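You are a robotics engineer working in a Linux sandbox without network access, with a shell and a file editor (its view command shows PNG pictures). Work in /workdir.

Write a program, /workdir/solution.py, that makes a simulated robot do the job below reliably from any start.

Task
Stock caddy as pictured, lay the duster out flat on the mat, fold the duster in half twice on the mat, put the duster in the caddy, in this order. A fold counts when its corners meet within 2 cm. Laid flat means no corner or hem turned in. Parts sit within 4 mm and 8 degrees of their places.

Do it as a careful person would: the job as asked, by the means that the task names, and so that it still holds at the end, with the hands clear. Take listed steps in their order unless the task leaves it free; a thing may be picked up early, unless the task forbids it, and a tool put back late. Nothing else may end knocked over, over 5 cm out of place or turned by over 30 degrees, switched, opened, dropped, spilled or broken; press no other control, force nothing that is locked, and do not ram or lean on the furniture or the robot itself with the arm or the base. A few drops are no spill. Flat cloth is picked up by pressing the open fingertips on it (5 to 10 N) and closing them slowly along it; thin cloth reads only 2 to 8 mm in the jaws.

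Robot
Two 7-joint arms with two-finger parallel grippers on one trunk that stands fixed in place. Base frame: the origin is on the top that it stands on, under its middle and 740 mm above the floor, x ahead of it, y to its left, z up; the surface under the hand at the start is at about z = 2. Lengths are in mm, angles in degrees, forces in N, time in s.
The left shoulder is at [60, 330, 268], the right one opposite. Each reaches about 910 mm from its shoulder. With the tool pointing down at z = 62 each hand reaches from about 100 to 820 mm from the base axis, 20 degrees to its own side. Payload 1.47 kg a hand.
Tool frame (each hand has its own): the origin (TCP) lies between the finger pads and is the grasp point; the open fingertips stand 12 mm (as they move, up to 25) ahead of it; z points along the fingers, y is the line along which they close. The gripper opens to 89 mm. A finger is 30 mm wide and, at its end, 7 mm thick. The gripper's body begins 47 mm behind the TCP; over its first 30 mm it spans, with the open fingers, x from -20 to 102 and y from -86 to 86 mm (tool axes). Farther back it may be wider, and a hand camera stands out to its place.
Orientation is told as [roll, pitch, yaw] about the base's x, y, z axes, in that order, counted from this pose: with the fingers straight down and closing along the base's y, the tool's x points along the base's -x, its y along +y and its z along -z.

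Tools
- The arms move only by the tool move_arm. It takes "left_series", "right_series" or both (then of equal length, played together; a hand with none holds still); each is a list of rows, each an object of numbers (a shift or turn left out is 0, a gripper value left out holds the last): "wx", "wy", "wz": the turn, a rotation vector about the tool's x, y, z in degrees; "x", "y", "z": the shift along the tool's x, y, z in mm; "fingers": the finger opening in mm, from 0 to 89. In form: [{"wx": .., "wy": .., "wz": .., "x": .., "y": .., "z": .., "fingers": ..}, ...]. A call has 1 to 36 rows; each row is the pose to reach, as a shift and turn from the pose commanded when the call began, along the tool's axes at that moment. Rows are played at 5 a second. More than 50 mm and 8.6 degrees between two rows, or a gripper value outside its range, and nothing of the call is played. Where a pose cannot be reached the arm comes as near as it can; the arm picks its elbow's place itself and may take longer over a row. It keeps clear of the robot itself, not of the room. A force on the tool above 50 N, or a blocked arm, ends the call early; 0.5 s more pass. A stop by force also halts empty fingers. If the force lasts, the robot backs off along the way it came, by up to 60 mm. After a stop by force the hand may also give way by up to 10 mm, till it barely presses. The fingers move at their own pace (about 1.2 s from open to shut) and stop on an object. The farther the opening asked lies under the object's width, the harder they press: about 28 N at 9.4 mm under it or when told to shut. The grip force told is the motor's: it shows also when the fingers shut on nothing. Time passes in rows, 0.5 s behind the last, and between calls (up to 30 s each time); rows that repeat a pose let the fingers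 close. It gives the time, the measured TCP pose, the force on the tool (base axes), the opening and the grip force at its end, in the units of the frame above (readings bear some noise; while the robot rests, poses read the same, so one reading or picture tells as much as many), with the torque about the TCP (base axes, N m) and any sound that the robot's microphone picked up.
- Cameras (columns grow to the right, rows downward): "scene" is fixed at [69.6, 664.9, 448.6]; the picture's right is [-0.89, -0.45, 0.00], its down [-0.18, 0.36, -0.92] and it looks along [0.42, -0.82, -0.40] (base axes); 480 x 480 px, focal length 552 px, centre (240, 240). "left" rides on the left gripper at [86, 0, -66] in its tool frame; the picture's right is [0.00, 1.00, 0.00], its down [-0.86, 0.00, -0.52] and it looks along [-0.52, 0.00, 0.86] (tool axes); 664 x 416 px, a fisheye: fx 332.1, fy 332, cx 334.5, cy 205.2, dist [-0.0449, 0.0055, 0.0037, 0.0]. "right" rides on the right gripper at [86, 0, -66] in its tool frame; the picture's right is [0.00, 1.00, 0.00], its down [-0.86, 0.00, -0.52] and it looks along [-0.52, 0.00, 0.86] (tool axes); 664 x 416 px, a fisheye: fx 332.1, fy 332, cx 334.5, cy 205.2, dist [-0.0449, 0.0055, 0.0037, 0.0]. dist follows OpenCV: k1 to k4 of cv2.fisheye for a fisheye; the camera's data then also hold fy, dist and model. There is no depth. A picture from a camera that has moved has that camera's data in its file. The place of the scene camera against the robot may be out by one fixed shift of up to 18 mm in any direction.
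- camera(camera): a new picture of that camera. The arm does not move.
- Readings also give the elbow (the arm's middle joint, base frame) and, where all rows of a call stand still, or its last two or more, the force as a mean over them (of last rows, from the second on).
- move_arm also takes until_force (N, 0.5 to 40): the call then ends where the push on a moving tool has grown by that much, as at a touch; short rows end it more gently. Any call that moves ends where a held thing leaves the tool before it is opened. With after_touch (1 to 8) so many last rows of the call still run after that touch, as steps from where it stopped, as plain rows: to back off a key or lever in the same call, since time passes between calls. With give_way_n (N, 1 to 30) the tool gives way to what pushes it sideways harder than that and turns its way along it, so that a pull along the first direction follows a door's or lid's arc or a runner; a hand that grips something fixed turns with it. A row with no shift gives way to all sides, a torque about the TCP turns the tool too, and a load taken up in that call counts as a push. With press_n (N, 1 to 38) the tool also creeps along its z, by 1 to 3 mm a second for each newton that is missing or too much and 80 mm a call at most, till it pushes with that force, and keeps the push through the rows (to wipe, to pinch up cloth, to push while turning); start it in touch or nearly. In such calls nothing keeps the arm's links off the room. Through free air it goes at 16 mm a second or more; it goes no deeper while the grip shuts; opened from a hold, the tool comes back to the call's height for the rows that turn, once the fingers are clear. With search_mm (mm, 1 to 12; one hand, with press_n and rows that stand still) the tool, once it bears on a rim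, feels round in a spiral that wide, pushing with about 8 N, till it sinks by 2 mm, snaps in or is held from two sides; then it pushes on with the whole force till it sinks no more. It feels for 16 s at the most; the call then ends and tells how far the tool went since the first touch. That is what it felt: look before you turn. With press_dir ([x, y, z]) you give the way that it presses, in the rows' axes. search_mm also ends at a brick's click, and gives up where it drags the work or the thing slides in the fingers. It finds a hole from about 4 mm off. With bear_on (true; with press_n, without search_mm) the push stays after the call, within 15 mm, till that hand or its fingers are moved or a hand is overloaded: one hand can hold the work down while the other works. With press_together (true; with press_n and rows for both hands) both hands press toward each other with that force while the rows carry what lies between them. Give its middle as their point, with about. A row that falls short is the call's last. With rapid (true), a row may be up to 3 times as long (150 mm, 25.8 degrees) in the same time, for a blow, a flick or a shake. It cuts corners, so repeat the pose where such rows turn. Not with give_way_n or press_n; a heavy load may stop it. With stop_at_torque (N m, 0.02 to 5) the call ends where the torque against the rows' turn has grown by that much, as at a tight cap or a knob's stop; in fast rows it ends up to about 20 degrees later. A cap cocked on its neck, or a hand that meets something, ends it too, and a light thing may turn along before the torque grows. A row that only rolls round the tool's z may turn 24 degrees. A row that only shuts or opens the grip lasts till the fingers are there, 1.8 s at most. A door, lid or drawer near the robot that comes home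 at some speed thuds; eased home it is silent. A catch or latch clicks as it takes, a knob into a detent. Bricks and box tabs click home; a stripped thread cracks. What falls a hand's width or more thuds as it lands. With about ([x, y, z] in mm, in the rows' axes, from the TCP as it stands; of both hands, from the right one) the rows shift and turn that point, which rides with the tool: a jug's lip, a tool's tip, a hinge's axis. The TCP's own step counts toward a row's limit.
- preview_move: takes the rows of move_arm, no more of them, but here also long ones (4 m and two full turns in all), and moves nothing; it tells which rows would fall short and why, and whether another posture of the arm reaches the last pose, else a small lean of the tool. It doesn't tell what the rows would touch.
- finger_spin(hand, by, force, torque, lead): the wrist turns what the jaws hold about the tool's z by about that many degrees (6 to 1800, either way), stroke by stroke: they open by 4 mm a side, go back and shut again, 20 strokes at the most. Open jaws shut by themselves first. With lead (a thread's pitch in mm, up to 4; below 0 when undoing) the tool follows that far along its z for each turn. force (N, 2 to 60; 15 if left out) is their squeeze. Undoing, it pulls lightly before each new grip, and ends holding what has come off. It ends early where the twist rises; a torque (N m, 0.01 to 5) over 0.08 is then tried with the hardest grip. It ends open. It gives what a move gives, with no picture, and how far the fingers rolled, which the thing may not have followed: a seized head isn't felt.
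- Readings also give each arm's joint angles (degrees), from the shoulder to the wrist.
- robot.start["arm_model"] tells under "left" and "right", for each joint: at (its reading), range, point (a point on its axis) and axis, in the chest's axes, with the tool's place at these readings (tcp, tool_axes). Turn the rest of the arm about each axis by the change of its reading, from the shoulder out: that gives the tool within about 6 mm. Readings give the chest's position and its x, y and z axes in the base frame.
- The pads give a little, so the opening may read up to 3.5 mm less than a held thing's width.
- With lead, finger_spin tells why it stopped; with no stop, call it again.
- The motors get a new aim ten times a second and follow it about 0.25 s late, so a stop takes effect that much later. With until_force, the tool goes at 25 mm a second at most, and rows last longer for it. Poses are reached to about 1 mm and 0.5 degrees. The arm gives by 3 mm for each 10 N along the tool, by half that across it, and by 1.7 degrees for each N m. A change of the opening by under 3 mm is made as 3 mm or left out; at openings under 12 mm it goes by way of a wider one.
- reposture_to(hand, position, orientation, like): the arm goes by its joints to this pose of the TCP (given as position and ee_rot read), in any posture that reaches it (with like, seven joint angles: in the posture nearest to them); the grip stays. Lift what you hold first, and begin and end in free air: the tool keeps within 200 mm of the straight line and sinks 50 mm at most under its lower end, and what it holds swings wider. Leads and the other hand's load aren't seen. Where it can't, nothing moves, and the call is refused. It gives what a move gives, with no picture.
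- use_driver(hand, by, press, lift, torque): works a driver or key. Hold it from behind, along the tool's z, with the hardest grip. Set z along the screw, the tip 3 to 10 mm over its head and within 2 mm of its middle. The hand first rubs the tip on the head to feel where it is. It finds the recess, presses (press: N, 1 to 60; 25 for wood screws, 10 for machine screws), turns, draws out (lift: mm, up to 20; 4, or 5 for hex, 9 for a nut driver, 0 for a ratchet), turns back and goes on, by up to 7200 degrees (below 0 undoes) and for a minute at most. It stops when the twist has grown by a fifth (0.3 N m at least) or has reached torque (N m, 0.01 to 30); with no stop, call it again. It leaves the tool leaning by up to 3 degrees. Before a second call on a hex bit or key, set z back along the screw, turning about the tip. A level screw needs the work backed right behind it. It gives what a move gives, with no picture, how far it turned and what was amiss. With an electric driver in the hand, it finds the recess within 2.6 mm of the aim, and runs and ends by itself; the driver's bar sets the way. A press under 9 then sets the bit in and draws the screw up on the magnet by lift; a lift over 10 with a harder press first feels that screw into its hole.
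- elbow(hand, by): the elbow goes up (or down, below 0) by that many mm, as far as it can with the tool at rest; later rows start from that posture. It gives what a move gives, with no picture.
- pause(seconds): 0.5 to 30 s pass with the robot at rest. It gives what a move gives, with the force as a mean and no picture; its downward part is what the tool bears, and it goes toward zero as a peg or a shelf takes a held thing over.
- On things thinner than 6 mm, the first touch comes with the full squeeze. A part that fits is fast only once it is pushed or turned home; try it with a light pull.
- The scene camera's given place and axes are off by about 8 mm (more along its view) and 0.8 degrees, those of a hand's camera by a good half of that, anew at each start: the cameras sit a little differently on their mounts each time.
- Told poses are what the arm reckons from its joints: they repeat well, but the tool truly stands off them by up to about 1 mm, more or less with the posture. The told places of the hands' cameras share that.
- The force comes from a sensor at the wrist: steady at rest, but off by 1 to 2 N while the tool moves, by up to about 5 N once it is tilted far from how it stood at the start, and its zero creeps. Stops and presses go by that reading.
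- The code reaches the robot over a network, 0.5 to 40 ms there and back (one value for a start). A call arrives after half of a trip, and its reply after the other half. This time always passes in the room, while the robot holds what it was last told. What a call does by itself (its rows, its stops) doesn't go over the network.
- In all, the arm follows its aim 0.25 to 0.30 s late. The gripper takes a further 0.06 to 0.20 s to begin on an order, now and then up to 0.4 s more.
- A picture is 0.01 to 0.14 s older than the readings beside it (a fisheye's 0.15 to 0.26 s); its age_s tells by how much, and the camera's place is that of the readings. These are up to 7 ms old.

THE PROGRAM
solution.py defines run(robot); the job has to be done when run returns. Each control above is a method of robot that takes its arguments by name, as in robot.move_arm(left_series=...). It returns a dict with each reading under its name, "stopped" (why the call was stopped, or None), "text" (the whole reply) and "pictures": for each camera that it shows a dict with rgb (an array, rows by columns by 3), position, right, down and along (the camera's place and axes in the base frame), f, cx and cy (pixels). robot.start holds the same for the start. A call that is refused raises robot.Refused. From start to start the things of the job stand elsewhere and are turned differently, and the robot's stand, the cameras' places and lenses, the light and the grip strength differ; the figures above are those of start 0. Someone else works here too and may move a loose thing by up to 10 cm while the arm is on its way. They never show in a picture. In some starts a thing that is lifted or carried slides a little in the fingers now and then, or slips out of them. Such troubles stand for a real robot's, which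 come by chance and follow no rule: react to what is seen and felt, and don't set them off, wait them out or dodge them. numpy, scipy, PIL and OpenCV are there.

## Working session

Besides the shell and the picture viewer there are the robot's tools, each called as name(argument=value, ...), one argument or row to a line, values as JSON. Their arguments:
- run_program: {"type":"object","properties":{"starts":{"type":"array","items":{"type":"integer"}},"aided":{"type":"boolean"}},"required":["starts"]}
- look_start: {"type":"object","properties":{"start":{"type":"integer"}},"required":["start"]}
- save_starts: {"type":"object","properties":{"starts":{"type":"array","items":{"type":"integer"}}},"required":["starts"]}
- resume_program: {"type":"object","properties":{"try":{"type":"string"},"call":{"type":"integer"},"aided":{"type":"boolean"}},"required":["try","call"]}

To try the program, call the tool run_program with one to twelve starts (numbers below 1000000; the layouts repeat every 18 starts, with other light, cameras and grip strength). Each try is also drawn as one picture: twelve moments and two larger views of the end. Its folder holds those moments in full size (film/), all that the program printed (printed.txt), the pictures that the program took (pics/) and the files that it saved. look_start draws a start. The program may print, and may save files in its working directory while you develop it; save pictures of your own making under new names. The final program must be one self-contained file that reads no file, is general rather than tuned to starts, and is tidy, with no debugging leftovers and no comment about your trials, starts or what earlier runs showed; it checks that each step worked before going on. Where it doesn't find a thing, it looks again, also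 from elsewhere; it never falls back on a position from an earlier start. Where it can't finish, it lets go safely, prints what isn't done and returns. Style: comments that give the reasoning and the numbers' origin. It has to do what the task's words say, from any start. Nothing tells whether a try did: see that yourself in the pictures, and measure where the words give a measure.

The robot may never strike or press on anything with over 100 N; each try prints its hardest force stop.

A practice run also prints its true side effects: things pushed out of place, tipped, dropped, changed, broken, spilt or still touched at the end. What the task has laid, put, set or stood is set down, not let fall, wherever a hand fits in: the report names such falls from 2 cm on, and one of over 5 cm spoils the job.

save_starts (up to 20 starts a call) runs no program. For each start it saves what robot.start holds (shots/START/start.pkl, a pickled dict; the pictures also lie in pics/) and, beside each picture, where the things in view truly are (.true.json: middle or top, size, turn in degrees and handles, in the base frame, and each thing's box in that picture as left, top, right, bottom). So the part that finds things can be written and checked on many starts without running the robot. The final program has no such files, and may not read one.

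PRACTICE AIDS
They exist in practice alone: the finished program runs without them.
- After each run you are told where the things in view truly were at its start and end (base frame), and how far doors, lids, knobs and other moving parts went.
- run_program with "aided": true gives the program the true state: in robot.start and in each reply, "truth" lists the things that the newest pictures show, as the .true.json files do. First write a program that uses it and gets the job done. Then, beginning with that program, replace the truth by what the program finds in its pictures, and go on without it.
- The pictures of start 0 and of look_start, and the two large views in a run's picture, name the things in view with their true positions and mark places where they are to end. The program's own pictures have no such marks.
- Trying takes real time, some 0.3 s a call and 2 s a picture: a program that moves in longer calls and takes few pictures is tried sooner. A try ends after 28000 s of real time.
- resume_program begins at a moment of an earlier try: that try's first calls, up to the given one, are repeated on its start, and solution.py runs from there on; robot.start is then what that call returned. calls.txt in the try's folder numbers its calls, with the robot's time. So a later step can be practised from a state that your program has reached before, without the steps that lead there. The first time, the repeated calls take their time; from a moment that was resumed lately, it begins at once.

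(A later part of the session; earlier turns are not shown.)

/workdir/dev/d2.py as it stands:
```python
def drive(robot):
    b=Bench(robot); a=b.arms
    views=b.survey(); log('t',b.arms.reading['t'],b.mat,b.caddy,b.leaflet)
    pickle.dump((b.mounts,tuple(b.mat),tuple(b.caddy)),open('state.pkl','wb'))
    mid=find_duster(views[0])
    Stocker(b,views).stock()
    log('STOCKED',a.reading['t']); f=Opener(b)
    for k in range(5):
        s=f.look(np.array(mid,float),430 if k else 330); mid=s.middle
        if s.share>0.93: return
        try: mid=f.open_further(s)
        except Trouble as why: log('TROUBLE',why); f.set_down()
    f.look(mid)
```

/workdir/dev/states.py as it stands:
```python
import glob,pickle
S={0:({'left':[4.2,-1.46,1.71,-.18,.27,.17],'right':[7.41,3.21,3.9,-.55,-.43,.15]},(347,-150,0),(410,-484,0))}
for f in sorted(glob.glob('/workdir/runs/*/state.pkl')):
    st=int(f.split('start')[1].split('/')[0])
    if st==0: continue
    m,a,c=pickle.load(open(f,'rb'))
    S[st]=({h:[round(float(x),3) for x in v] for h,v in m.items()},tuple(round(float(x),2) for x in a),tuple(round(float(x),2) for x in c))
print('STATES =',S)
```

View /workdir/v/a.png

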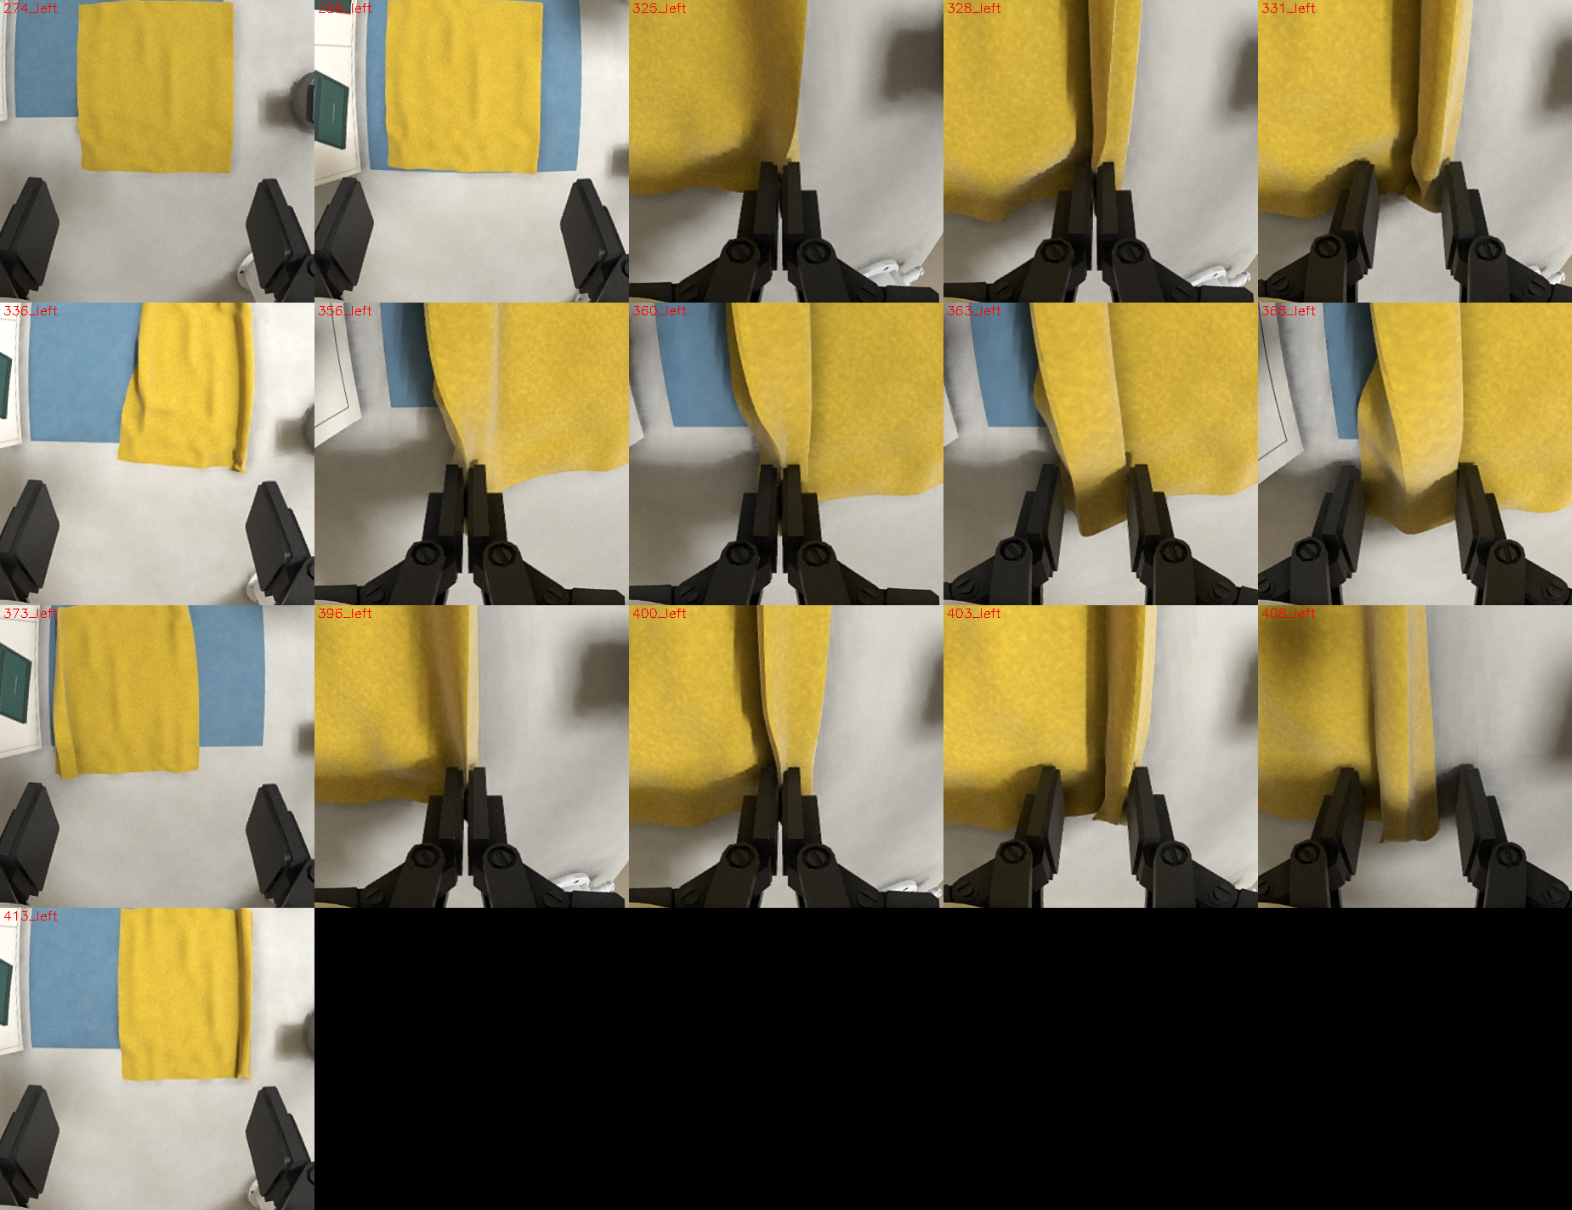

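```bash
cd /workdir; ls dev; wc -l dev/p*.py dev/dbg.py dev/d2.py dev/d3.py; cat dev/p7_sheet.py dev/p8_hands.py
```

```text
base0.py
c1.py
c10.py
c11.py
c12.py
c13.py
c14.py
c15.py
c16.py
c17.py
c18.py
c19.py
c2.py
c20.py
c21.py
c3.py
c4.py
c5.py
c6.py
c7.py
c8.py
c9.py
d1.py
d2.py
d3.py
dbg.py
e1.py
e2.py
e3.py
e4.py
e5.py
e6.py
geo.py
lib.py
mk.sh
mont.py
old_p8.txt
old_p9.txt
p0_head.py
p1_motion.py
p2_view.py
p3_fix.py
p4_items.py
p5_bench.py
p6_stock.py
p7_sheet.py
p8_hands.py
p9_lay.py
rep.sh
states.py
t1.py
t2.py
t3.py
t4.py
t5.py
t6.py
t7.py
t8.py
t9.py
zoom.py
   64 dev/p0_head.py
  247 dev/p1_motion.py
  159 dev/p2_view.py
  147 dev/p3_fix.py
  173 dev/p4_items.py
  152 dev/p5_bench.py
  334 dev/p6_stock.py
  125 dev/p7_sheet.py
  192 dev/p8_hands.py
  181 dev/p9_lay.py
   40 dev/dbg.py
   13 dev/d2.py
   26 dev/d3.py
 1853 total
# ---------------------------------------------------------------------------------------------
# Seeing the duster
# ---------------------------------------------------------------------------------------------

SIDE = 280.0     # the duster is square; measured lying flat
CLOTH_Z = 3.0    # the height of its outline where it lies flat

# A corner of the outline: its two hems leave it `ahead` (counterclockwise) and `behind`, the cloth ends
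# `blunt` mm short of where they meet, and `flaw` is small where it looks like one of the cloth's own.
Corner = namedtuple("Corner", "point index ahead behind blunt flaw")


def duster_mask(view):
    return view.colour((36, 60), sat=(0.42, 1.0), val=(0.08, 9.0))


def find_duster(view):
    """The middle of the largest yellow patch on the table, or None."""
    found = patches(TABLE.draw(view, duster_mask(view), 15.0) > 0.5, 4000 / TABLE.cell ** 2)
    return TABLE.points[found[0]].mean(0) if found else None


class Sheet:
    """The duster as a view from above shows it: its outline, its corners and where it lies smooth."""

    def __init__(self, view, middle, z=CLOTH_Z):
        self.view = view
        self.grid = grid = Grid(middle - 300, middle + 300, 1.0)
        rgb = grid.draw(view, view.rgb, z)
        near = ndimage.binary_dilation(patches(grid.draw(view, duster_mask(view), z) > 0.5, 1)[0], iterations=4)
        # Red less blue, as a share of both, is 0.5 on the cloth in light and shade, and 0 on the table.
        yellow = ndimage.gaussian_filter((rgb[..., 0] - rgb[..., 2]) / (rgb[..., 0] + rgb[..., 2] + 0.02), 0.8)
        self.mask = ndimage.binary_fill_holes(patches(near & (yellow > 0.45 * np.median(yellow[near])), 1)[0])
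        self.share = float(self.mask.sum()) / SIDE ** 2
        self.middle = grid.points[self.mask].mean(0)
        self.long_axis = np.linalg.eigh(np.cov(grid.points[self.mask].T))[1][:, 1]
        self.depth = ndimage.distance_transform_edt(self.mask)
        self.outline = self.evenly(grid.outline(self.mask))
        outward = -leftward(self.along(np.arange(len(self.outline)), 4))
        self.whole = view.sees(at_height(self.outline + 6 * outward, z)).mean() > 0.98
        # Folds and loose layers show as steps in brightness; the weave averages out over 2 mm.
        inside = ndimage.binary_erosion(self.mask, iterations=3).astype(np.float32)
        light = np.log(rgb[..., 0] + 0.02)
        light = ndimage.gaussian_filter(light * inside, 2.0) / (ndimage.gaussian_filter(inside, 2.0) + 1e-6)
        self.relief = np.hypot(*np.gradient(light)) * inside
        self.corners = self.find_corners()

    @staticmethod
    def evenly(points):
        """A closed outline, smoothed, counterclockwise and with a point every mm."""
        points = ndimage.gaussian_filter1d(points, 1.2, axis=0, mode="wrap")
        if np.sum(leftward(points) * np.roll(points, -1, 0)) < 0:
            points = points[::-1]
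        points = np.vstack([points, points[:1]])
        way = np.concatenate([[0], np.cumsum(np.linalg.norm(np.diff(points, axis=0), axis=1))])
        return np.column_stack([np.interp(np.arange(0, way[-1], 1.0), way, points[:, k]) for k in range(2)])

    def at(self, index):
        return self.outline[np.asarray(index, int) % len(self.outline)]

    def along(self, index, span=8):
        return unit(self.at(np.add(index, span)) - self.at(np.subtract(index, span)))

    def inside(self, point, inset):
        """The place nearest to a point that lies so far inside the outline."""
        deep = self.grid.points[self.depth >= min(inset, self.depth.max())]
        return deep[np.argmin(np.linalg.norm(deep - point, axis=1))]

    def share_beyond(self, point, direction):
        """How much of the cloth's area shows beyond a point, in that direction."""
        return float(np.sum((self.grid.points[self.mask][::16] - point) @ direction > 0)) * 16 / SIDE ** 2

    def tips(self):
        """Where the outline sticks out: the corners of its hull."""
        hull = cv2.convexHull(self.outline.astype(np.float32))
        return cv2.approxPolyDP(hull, 6.0, True)[:, 0].astype(float)

    def bends(self, span):
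        """By how much the outline turns left at each of its points, from `span` before it to `span` after."""
        index = np.arange(len(self.outline))
        before, after = self.along(index - span, span - 1), self.along(index + span, span - 1)
        bend = np.degrees(np.arctan2(np.sum(leftward(before) * after, 1), np.sum(before * after, 1)))
        return ndimage.gaussian_filter1d(bend, span / 3.5, mode="wrap")

    def line(self, first, last):
        """The line through a stretch of outline: a point, the direction and how far the stretch strays."""
        points = self.at(np.arange(min(first, last), max(first, last)))
        middle = points.mean(0)
        direction = np.linalg.svd(points - middle, full_matrices=False)[2][0]
        direction *= np.sign(direction @ (self.at(last) - self.at(first)))
        return middle, direction, float(np.std((points - middle) @ leftward(direction)))

    def find_corners(self):
        """The outline's convex bends, best first: sharp ones, and at a coarser scale those with a curled tip."""
        found = []
        for span, near, far, tip, penalty in ((7, 5, 32, 2.0, 0.0), (24, 24, 70, 17.0, 0.8)):
            bend = self.bends(span)
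            for k in np.flatnonzero((bend > 45) & (bend == ndimage.maximum_filter1d(bend, 4 * span, mode="wrap"))):
                (a, u, stray_a), (b, v, stray_b) = self.line(k + near, k + far), self.line(k - near, k - far)
                angle = np.degrees(np.arccos(np.clip(u @ v, -1, 1)))
                if 40 < angle < 135:
                    point = a + u * np.linalg.solve(np.column_stack([u, -v]), b - a)[0]
                    blunt = np.linalg.norm(self.at(np.arange(k - near - 3, k + near + 4)) - point, axis=1).min()
                    flaw = abs(angle - 90) / 12 + max(blunt - tip, 0) / 1.5 + max(stray_a, stray_b) + penalty
                    found.append(Corner(point, int(k), u, v, float(blunt), float(flaw)))
        corners = []
        for corner in sorted(found, key=lambda corner: corner.flaw):
            if all(dist(corner.point, better.point) > 28 for better in corners):
                corners.append(corner)
        return corners

    def hem_length(self, corner, way):
        """How far the hem runs from a corner, ahead (way 1) or behind (-1), till it bends into a fold."""
        steps = np.arange(28 + int(corner.blunt), int(SIDE))
        index = (corner.index + way * steps) % len(self.outline)
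        straight = self.along(index) @ (way * (corner.ahead if way > 0 else corner.behind)) > np.cos(np.radians(40))
        smooth = np.abs(self.bends(9)[index]) < 27
        return float(steps[np.argmin(np.append((straight & smooth)[:-1], False))])

    def roughness(self, point, radius=20.0):
        """The steepest shading round a point, leaving out the worst specks."""
        near = np.linalg.norm(self.grid.points - point, axis=-1) < radius
        return float(np.percentile(self.relief[near], 96))


# ---------------------------------------------------------------------------------------------
# Handling the duster
# ---------------------------------------------------------------------------------------------

PINCH = 30.0        # the opening from which a pleat is pinched up beside a hem
PINCH_FORCE = 8.0   # within the 5 to 10 N advised
INSET = 22.0        # this far inside a hem, both open fingertips stand on the cloth
SIDES = {"left": 1, "right": -1}
CLEAR_Z = 110.0     # an empty hand passes over the duster at this height
FIRM_PLEAT = 1.55   # a pleat reads 2 mm in the jaws; what reads less is a bare edge, and slips


def tips_at(point, z, yaw, lean=(0.0, 0.0)):
    """The pose that has the shut fingertips at height z over a point."""
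    pose = Pose(at_height(point, z), yaw, lean)
    return pose.moved(-tip_reach(0) * pose.axes[:, 2])


def touching(point, yaw, lean=(0.0, 0.0)):
    """The pose that has the fingertips on the cloth; leaning, they stand on one end of their 30 mm edge."""
    pose = tips_at(point, CLOTH_Z, yaw, lean)
    return pose.moved(15 * pose.axes[:, 0] * np.clip(10 * pose.axes[2, 0], -1, 1))


class ClothHands:
    """The moves that all work on the duster is made of. A station is a pose for each hand that takes part."""

    def __init__(self, bench):
        self.bench, self.arms = bench, bench.arms

    def leeway(self, stations, opening=PINCH):
        """How far a series of stations stays from the arms' limits, the furniture and the other arm."""
        arms, margins = self.arms, []
        # A hand that holds the cloth can't unwind its wrist on the way.
        wound = {h: arms.unwound(h, pose).yaw - pose.yaw for h, pose in stations[0].items()}
        for station in stations:
            margins.append(arms.gap(**{h: station.get(h, self.bench.parking(h)) for h in HANDS}))
            for hand, pose in station.items():
                margins += [arms.ease(hand, pose), self.bench.room(hand_points(pose, opening)),
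                            WRIST_RANGE - abs(pose.yaw + wound[hand] - arms.mid_yaw(hand, pose.position))]
        return min(margins)

    def viewpoint(self, hand, eye):
        """The pose for a view from `eye`, or from near it, that is clear of all else and needs least turning."""
        options = []
        for aside in ((0, 0, 0), (70, 0, 0), (70, -70, 0), (70, 70, 0), (140, 0, 0), (140, -100, 0)):
            for yaw in range(0, 360, 15):
                # With this tilt what lies under the camera shows above the picture's middle, clear of the fingers.
                tilt = 23.0 + np.degrees(bearing(yaw) @ aside[:2] / eye[2])
                pose = self.arms.unwound(hand, camera_pose(eye + aside, yaw, tilt))
                options.append((abs(pose.yaw - self.arms.aim[hand].yaw) + 3 * np.linalg.norm(aside)
                                + 30 * max(30 - self.leeway([{hand: pose}], OPEN), 0), pose))
        return min(options, key=lambda option: option[0])[1]

    def look(self, middle, height=430.0, z=CLOTH_Z):
        """The duster, seen from straight above."""
        for _ in range(3):
            hand = "left" if middle[1] > -260 and self.arms.radius("left", middle) > 260 else "right"
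            self.bench.park(other(hand))
            self.bench.move(hand, self.viewpoint(hand, at_height(middle, height)), CLEAR_Z, fingers=OPEN)
            view = self.bench.look(hand)
            found = find_duster(view)
            if found is None:
                raise Trouble("the duster is not in view")
            if dist(found, middle[:2]) < 100:
                break
            middle = found
        sheet = Sheet(view, found, z)
        pw(self.arms,'LOOK %.2f'%sheet.share)  #DBG
        log('   ',[(c.point.astype(int).tolist(),round(c.flaw,1),int(c.blunt),int(sheet.hem_length(c,1)),int(sheet.hem_length(c,-1))) for c in sheet.corners if c.flaw<5])  #DBG
        return sheet

    def approach(self, station, opening, holding):
        """Bring the hands down until their fingertips touch the cloth; gives the torques felt before that."""
        arms = self.arms
        if not holding:
            for hand in set(HANDS) - set(station):
                self.bench.park(hand)
            # Each hand may stand where the other has to go; then one clears out first.
            if len(station) == 2 and max(arms.gap(**{h: station[h].at_z(CLEAR_Z)}) for h in HANDS) < 60:
                self.bench.park("left")
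        for hand in sorted(station, key=lambda h: -arms.gap(**{h: station[h]})):
            self.bench.move(hand, station[hand].at_z(CLEAR_Z), CLEAR_Z, fingers=opening)
            arms.square_up(hand)
        arms.go_both({h: [pose.moved(UP * 45)] for h, pose in station.items()})
        arms.call("pause", seconds=0.5)
        idle = {h: arms.torque(h) for h in station}
        for hand, pose in station.items():
            arms.follow({hand: [pose.moved(UP * -8)]}, step=5.0, until_force=2.5)
        return idle

    def pinch(self, station, opening=PINCH, holding=()):
        """Press the open fingertips on the cloth and close them along it; gives the hands that stayed empty."""
        arms = self.arms
        self.level(self.approach(station, opening, holding), opening)
        # The tiny shifts make these timed rows, of 3 mm each, where plain ones would close at full speed.
        closing = [*np.arange(opening - 3, 11, -3.0), 6.0, 0.0, 0.0, 0.0]
        arms.press({h: [{"fingers": float(f), "z": 0.01 * k} for k, f in enumerate(closing)] for h in station},
                   PINCH_FORCE)
        o=[arms.opening(h) for h in station]  #DBG
        # Friction under the fingertips can stall them short of the pleat; they shut once the push is off.
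        arms.follow({h: [arms.aim[h].moved(UP * z) for z in (2, 4, 5, 5, 5)] for h in station}, fingers=0)
        pw(arms,'pinched %s'%o)  #DBG
        return [hand for hand in station if not self.holds(hand, FIRM_PLEAT)]

    def level(self, idle, opening):
        """Tilt the pressing hands till both fingertips bear.

        A third of a degree lifts one of them off; across a step between layers it takes several degrees.
        """
        arms = self.arms
        tilts, steps, turned = (dict.fromkeys(idle, value) for value in (0.0, 0.0, False))
        L=[]  #DBG
        for _ in range(6):
            arms.press({h: [{"wx": tilt}] * 3 for h, tilt in tilts.items()}, PINCH_FORCE)
            for h in idle:
                # The load's lever, as a share of the way from the middle to a fingertip.
                uneven = (arms.torque(h) - idle[h]) @ arms.aim[h].axes[:, 0] * 1000 / PINCH_FORCE / (opening / 2 + 3)
                L.append('%s%.1f'%(h[0],uneven))  #DBG
                tilts[h] = 0.0
                if abs(uneven) > 0.5:
                    turned[h] |= uneven * steps[h] < 0
                    size = np.clip(abs(steps[h]) * (0.5 if turned[h] else 2.0), 0.35, 2.0)
                    tilts[h] = steps[h] = float(size * np.sign(uneven))
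            if not any(tilts.values()):
                break
        log('  level',*L)  #DBG

    def holds(self, hand, least=0.9):
        return self.arms.opening(hand) > least

    def carry(self, stations, step=28.0):
        self.arms.go_both({h: [station[h] for station in stations] for h in stations[0]}, step=step)
        if not all(self.holds(hand) for hand in stations[0]):
            raise Trouble("the duster slipped out")

    def rise(self, hands):
        self.arms.go_both({h: [self.arms.aim[h].at_z(max(CLEAR_Z, self.arms.aim[h].position[2]))] for h in hands})

    def release(self, hands, opening=40.0):
        """Open the fingers lightly pressed on the cloth, which spreads the pleat out again."""
        self.arms.press(dict.fromkeys(hands, [{"fingers": f} for f in (0.0, opening)]), 3.0)
        pw(self.arms,'released')  #DBG
        self.rise(hands)

    def tauten(self, most):
        """Draw the hands apart, by `most` at most, until the cloth between them is just taut; gives by how much."""
        arms = self.arms
        before = arms.aim["left"].position - arms.aim["right"].position
        along, gained = at_height(unit(before[:2]), 0.0), 0.0
        arms.call("pause", seconds=0.5)
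        slack = (arms.force("right") - arms.force("left")) @ along / 2
        for _ in range(4):
            arms.follow({h: [arms.aim[h].moved(side * (most - gained) / 2 * along)] for h, side in SIDES.items()},
                        step=4.0, until_force=2.0)
            stopped = arms.stopped
            arms.call("pause", seconds=0.5)
            gained = (arms.aim["left"].position - arms.aim["right"].position - before) @ along
            tension = (arms.force("right") - arms.force("left")) @ along / 2 - slack
            log('  taut %.0f + %.0f of %.0f tension %.1f (%.1f)'%(before@along,gained,most,tension,slack),bool(stopped))  #DBG
            # The sensor errs by as much while the tool moves, so only a pull that lasts at rest counts.
            if tension > 0.6 or not stopped:
                break
        # The two arms give by 0.3 mm for each newton.
        return gained - 2.0 - 0.6 * tension

    def set_down(self):
        """After a mishap: lay down whatever still hangs from a hand, and let go of it there."""
        arms = self.arms
        for hand in HANDS:
            now = arms.aim[hand]
            if arms.opening(hand) < 20 and self.holds(hand) and now.position[2] > 60:
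                ends = [tips_at(now.position[:2] + reach * bearing(way), 15.0, now.yaw)
                        for reach in (0.8 * now.position[2], 0.4 * now.position[2], 0.0) for way in range(0, 360, 30)]
                if not self.holds(other(hand)) or arms.opening(other(hand)) > 20:
                    self.bench.park(other(hand))
                arms.follow({hand: [next((end for end in ends if self.leeway([{hand: end}]) > 15), ends[-1])]})
        arms.set_fingers(HANDS, 40.0)
        self.rise(HANDS)

    def slide(self, station, shifts, force=3.0):
        """Press the shut fingertips on the cloth and draw it over the table, {hand: shift}."""
        arms = self.arms
        self.approach(station, 0.0, ())
        arms.press({h: [{"z": 0.0}] * 2 for h in station}, force)
        count = int(max(np.linalg.norm(shift) for shift in shifts.values()) // 12) + 1
        shares = [*np.arange(1, count + 1) / count, 1.0]
        arms.press({h: arms.rows(h, [arms.aim[h].moved(at_height(shifts[h], 0.0) * share) for share in shares])
                    for h in station}, force)
        pw(arms,'slid %s'%arms.stopped)  #DBG
        self.rise(station)
```

```bash
cd /workdir; cat dev/p9_lay.py dev/dbg.py dev/d2.py dev/mk.sh
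```

```text
# ---------------------------------------------------------------------------------------------
# Opening the duster
# ---------------------------------------------------------------------------------------------

TRAIL_LEAN = 20.0   # the fingers point back along cloth that they draw, so it isn't kinked at their tips
FAR_HEM = 160.0     # where the far hem is laid, from the mat's middle: 13 mm short of its edge
HEM_SPAN = SIDE - 2 * INSET
HANG_Z = 335.0      # held beside two corners, the cloth hangs 258 mm down; held anyhow, up to this much

# A place to pinch, the corner of the outline that it lies in if there is a clean one, and what it promises.
Hold = namedtuple("Hold", "point tip corner merit")


class Pair(namedtuple("Pair", "middle heading span splay twists")):
    """Two hands on one line of the cloth, which runs with that heading from the right hand to the left one.

    They lean apart by `splay` to make room for their wrists; `twists` are their yaws less the heading.
    """

    def hands(self, lean):
        along = bearing(self.heading)
        return {h: (self.middle + side * self.span / 2 * along, self.heading + self.twists[h],
                    np.add(lean, lean_toward(-side * along, self.splay))) for h, side in SIDES.items()}

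    def touching(self):
        return {h: touching(*place) for h, place in self.hands((0.0, 0.0)).items()}

    def at(self, z, shift=(0.0, 0.0), lean=(0.0, 0.0)):
        return {h: tips_at(point + shift, z, yaw, tilt) for h, (point, yaw, tilt) in self.hands(lean).items()}


class Opener(ClothHands):
    """Opens the heap.

    Hung taut from two places and drawn down over the table, the cloth shows its own corners at the tail end.
    Hung from two of those, it lies open.
    """

    tail = None  # the direction in which the part that hung lowest was laid

    def best(self, plans):
        """Of (merit, stations, plan), the plan of most merit that the arms have room for, or None."""
        most, chosen = -np.inf, None
        for merit, stations, plan in sorted(plans, key=lambda plan: -plan[0]):
            if merit > most and (room := self.leeway(stations())) > 0 and merit - max(20 - room, 0) / 10 > most:
                most, chosen = merit - max(20 - room, 0) / 10, plan
        return chosen

    def take(self, station, inward):
        """Pinch the cloth up; a hand that stays empty tries again, wider and farther inside."""
        empty = self.pinch(station)
        if empty:
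            self.release(empty)
            again = {h: station[h].moved(at_height(8 * unit(inward - station[h].position[:2]), 0.0)) for h in empty}
            if self.pinch(again, PINCH + 14, holding=set(station) - set(empty)):
                raise Trouble("the fingers came up empty")

    def holds_on(self, sheet):
        corners = [corner for corner in sheet.corners if corner.flaw < 3.0]
        places = [(corner.point, corner) for corner in corners]
        places += [(tip, None) for tip in sheet.tips() if all(dist(tip, corner.point) > 30 for corner in corners)]
        for tip, corner in places:
            merit = 0.8 * min(3.5 - corner.flaw, 2.5) if corner else 0.0
            if self.tail is not None:
                way = sheet.outline @ self.tail
                merit += 2.0 * (tip @ self.tail - way.min()) / np.ptp(way)
            yield Hold(sheet.inside(tip, INSET), tip, corner, merit)

    def trail_plans(self, sheet):
        """Ways to hang the duster from one hand and draw it away from the robot, beside the leaflet."""
        back = lean_toward((-1, 0), TRAIL_LEAN)

        def stations(hand, grip, quarter, far, lane):
            yaw = wrap(180 + quarter, self.arms.mid_yaw(hand, np.array([350, lane])))
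            return [{hand: pose} for pose in (
                grip, grip.at_z(150), tips_at((180, lane), 375, yaw, back), tips_at((190, lane), 330, yaw, back),
                tips_at((far - 70, lane), 35, yaw, back / 2), tips_at((far, lane), 8, yaw))]

        for hold in self.holds_on(sheet):
            # In a heap no corner looks clean; what sticks out farthest is most likely one.
            merit = dist(hold.tip, sheet.middle) / 20 + hold.merit / 4 + hold.point[0] / 80
            inward = heading(sheet.middle - hold.point)
            for hand, quarter, lean, far, aside in product(HANDS, (0, 180), (0, 14, -14), (560, 510), (0, 50)):
                grip = self.arms.unwound(hand, touching(hold.point, inward + quarter, lean_toward(bearing(inward), lean)))
                lane = max(self.bench.mat.y + self.bench.leaflet[1] + 60, 70) + aside
                plan = partial(stations, hand, grip, quarter, far, lane)
                yield merit + far / 100 - aside / 100 - abs(lean) / 20, plan, plan

    def trail(self, sheet):
        plan = self.best(self.trail_plans(sheet))
        if not plan:
            raise Trouble("no hand can get at the duster")
        stations = plan()
        log('TRAIL',[{h:(p.position.astype(int).tolist(),int(p.yaw)) for h,p in st.items()} for st in (stations[0],stations[-1])])  #DBG
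        self.take(stations[0], sheet.middle)
        self.carry(stations[1:3])
        self.arms.call("pause", seconds=0.5)
        pw(self.arms,'hanging')  #DBG
        self.carry(stations[3:])
        self.release(stations[0])
        self.tail = np.array([-1.0, 0.0])
        return np.mean([pose.position[:2] for station in stations[2::3] for pose in station.values()], axis=0)

    def lift_stations(self, pair):
        """From the pinch up to where the duster hangs free, across the robot's front."""
        turn_by = wrap(90 - pair.heading)
        pair = pair._replace(heading=90 - turn_by)
        stations = [pair.touching(), pair.at(130.0)]
        for share in (1 / 3, 2 / 3, 1):
            pair_now = pair._replace(heading=pair.heading + share * turn_by, span=pair.span - 14 * share)
            stations.append(pair_now.at(130 + share * (HANG_Z - 130), share * (np.array([340.0, 20.0]) - pair.middle)))
        return stations

    def pair_plans(self, sheet):
        """Ways to take the duster in both hands, with the direction along x in which it is then laid."""
        for first, second in permutations(self.holds_on(sheet), 2):
            span, line = dist(first.point, second.point), unit(second.point - first.point)
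            # The cloth is to lie left of the line; what lies right of it ends up as a flap.
            flap = sheet.share_beyond(first.point - INSET * leftward(line), -leftward(line))
            if span < 110 or flap > 0.3 * sheet.share:
                continue
            # Places farther apart than a hem is long lie across a diagonal, and would hang it folded.
            merit = first.merit + second.merit + min(span, HEM_SPAN) / 50 - max(span - HEM_SPAN - 12, 0) / 15 - 12 * flap
            # A pleat runs along the hem where that shows, and else along the line.
            slants = [wrap(heading(hem) - heading(line)) if hem is not None and hem @ line > 0.7 else 0.0
                      for hem in (first.corner and first.corner.ahead, second.corner and -second.corner.behind)]
            for way, halves, splay in product((1, -1), product((0, 180), repeat=2), (0, 8, 16)):
                twists = dict(zip(("right", "left")[::way], np.add(slants, halves)))
                pair = Pair((first.point + second.point) / 2, heading(way * line), span, splay, twists)
                turn_by = abs(wrap(90 - pair.heading))
                if turn_by < 125:
                    yield (merit + 0.3 * way - splay / 12 - turn_by / 200, partial(self.lift_stations, pair), (pair, way))

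    def lay_plans(self, pair, way):
        """Ways to draw the hanging duster down over the table, best as far as the mat and with room for its tail."""
        goal = self.bench.mat.world((FAR_HEM - INSET, 30.0))
        ends = [goal[0], *range(560, int(goal[0]), -40)] if way > 0 else range(170, 320, 30)

        def stations(pair, travel, lean):
            # It comes down as fast as the hands go forward, and is then drawn on for what way is left.
            drop = min(travel - 10, 262 if abs(pair.span - HEM_SPAN) < 20 else 305)
            path = ((-travel, HANG_Z, 1), (5 - travel, drop, 1), (drop - travel - 17, 22, 1), (0, 8, 0))
            return [pair.at(z, (way * x, 0), share * lean_toward((-way, 0), lean)) for x, z, share in path]

        for end, y, travel, lean, splay in product(ends, np.arange(goal[1], 240, 35), (340, 305, 270), (TRAIL_LEAN, 0),
                                                   {0, pair.splay}):
            tail = np.array([[end - way * travel + 25, y + side * pair.span / 2, 0.0] for side in (-1, 1)])
            if self.bench.room(tail) > 0:
                plan = partial(stations, pair._replace(middle=np.array([end, y]), splay=splay), travel, lean)
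                astray = dist((end, y), goal) / 60 if way > 0 else abs(y) / 300
                yield travel / 70 + lean / 60 - splay / 12 - astray, plan, plan

    def lay(self, pair, way, sheet):
        stations = self.lift_stations(pair)
        log('PAIR way %d span %.0f splay %d'%(way,pair.span,pair.splay),{h:(p.position[:2].astype(int).tolist(),int(p.yaw),near(self.arms,p.position)) for h,p in stations[0].items()})  #DBG
        self.take(stations[0], sheet.middle)
        self.carry(stations[1:])
        span = pair.span - 14
        span += self.tauten(340.0 - span)
        pw(self.arms,'hanging')  #DBG
        # Now that the line is taut, the pleats run along it.
        twists = {h: 180.0 * np.round(twist / 180) for h, twist in pair.twists.items()}
        plan = self.best(self.lay_plans(Pair(None, 90.0, span, pair.splay, twists), way))
        if not plan:
            raise Trouble("there is no room to lay the duster down")
        stations = plan()
        log('  lay',[{h[0]:p.position.astype(int).tolist() for h,p in st.items()} for st in (stations[0],stations[-1])])  #DBG
        self.carry(stations[:1])
        self.arms.call("pause", seconds=1.0)
        self.carry(stations[1:])
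        pw(self.arms,'laid')  #DBG
        self.release(HANDS)
        self.tail = np.array([-way, 0.0])
        return np.mean([pose.position[:2] for pose in stations[-1].values()], axis=0) + 120 * self.tail

    def open_further(self, sheet):
        """One step toward an open duster; gives about where it then lies."""
        plan = self.best(self.pair_plans(sheet)) if sheet.share > 0.27 else None
        return self.lay(*plan, sheet) if plan else self.trail(sheet)


import json, time, pickle
T0=time.time()
def log(*a):
    with open('log.txt','a') as f: print('[%4.0f]'%(time.time()-T0),*a,file=f)
def truth(arms,n):
    r=None
    for t in arms.reading.get('truth',[]):
        if t['name']==n: r=t
    return r
def show(arms,h,tag=''):
    L=arms.reading; log(tag,'t=%.1f'%L['t'],h,L[h+'_position'],L[h+'_ee_rot'],'F',L[h+'_force'],'open',L[h+'_opening'],L[h+'_finger_force'],'q',[int(v) for v in L[h+'_joint angles']],arms.stopped or '')
def dus(arms,tag=''):
    d=truth(arms,'duster')
    if d: log(tag,'t=%.0f'%arms.reading['t'],'own',[[int(v) for v in c] for c in d['own_corners']],'open',d['lies_open'],'top',d['top_z'],{k:v for k,v in d.items() if k not in('name','own_corners','corners','lies_open','top_z','box','centre')} or '')
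np.set_printoptions(precision=2,suppress=True,linewidth=250,legacy='1.25')
def resumed(robot,start):
    if 'arm_model' not in robot.start:
        robot.start['arm_model']={'left':{'point':[[60,330,0]]},'right':{'point':[[60,-330,0]]}}
    b=Bench(robot); m,mat,caddy=STATES[start]
    for h in HANDS: b.mounts[h][:]=m[h]
    b.leaflet=(-240,212); b.mat=Frame(*mat); b.caddy=Frame(*caddy)
    return b
def own(arms): return np.array(truth(arms,'duster')['own_corners'])
def pw(a,tag):
    d=truth(a,'duster')
    if not d: return log(tag,'t %.0f'%a.reading['t'],'open',a.opening('left'),a.opening('right'))
    o=own(a); log(tag,'t %.0f'%a.reading['t'],str(o.astype(int).tolist()).replace(' ',''),'AB %.0f DC %.0f AD %.0f BC %.0f AC %.0f BD %.0f'%tuple(dist(o[i],o[j]) for i,j in ((0,3),(1,2),(0,1),(3,2),(0,2),(3,1))),'top %d'%d['top_z'],d['lies_open'],'open',a.opening('left'),a.opening('right'))
def logitem(arms,item,s):
    t=truth(arms,item.name)
    if s.score>0.3 and t:
        e=(s.foot+s.axis*item.height/2-t['centre'])[:2]
        if s.score<0.5 or s.axis[2]<.5 or np.abs(e).max()>2.5: log('  see',item.name,'%.2f'%s.score,e.round(1),'LYING' if s.axis[2]<.5 else '')
    elif s.score>0.3: log('  see',item.name,'%.2f'%s.score,s.foot.round(),'LYING' if s.axis[2]<.5 else '')
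def run(robot):
    import traceback
    try: drive(robot)
    except Exception: log('CRASH',traceback.format_exc()[-900:])
def near(a,p):
    if not truth(a,'duster'): return ''
    d=np.linalg.norm(own(a)[:,:2]-p[:2],axis=1); return ' '.join('%s%d'%('ADCB'[k],d[k]) for k in np.argsort(d) if d[k]<60)
def drive(robot):
    b=Bench(robot); a=b.arms
    views=b.survey(); log('t',b.arms.reading['t'],b.mat,b.caddy,b.leaflet)
    pickle.dump((b.mounts,tuple(b.mat),tuple(b.caddy)),open('state.pkl','wb'))
    mid=find_duster(views[0])
    Stocker(b,views).stock()
    log('STOCKED',a.reading['t']); f=Opener(b)
    for k in range(5):
        s=f.look(np.array(mid,float),430 if k else 330); mid=s.middle
        if s.share>0.93: return
        try: mid=f.open_further(s)
        except Trouble as why: log('TROUBLE',why); f.set_down()
    f.look(mid)
#!/bin/sh
# development build: all parts, the logging helpers and a driver
cd /workdir; python3 dev/states.py > /tmp/states.py; cat dev/p[0-9]_*.py dev/q[0-9]_*.py dev/dbg.py /tmp/states.py "$@" > solution.py 2>/dev/null; python3 -m py_compile solution.py && date
```

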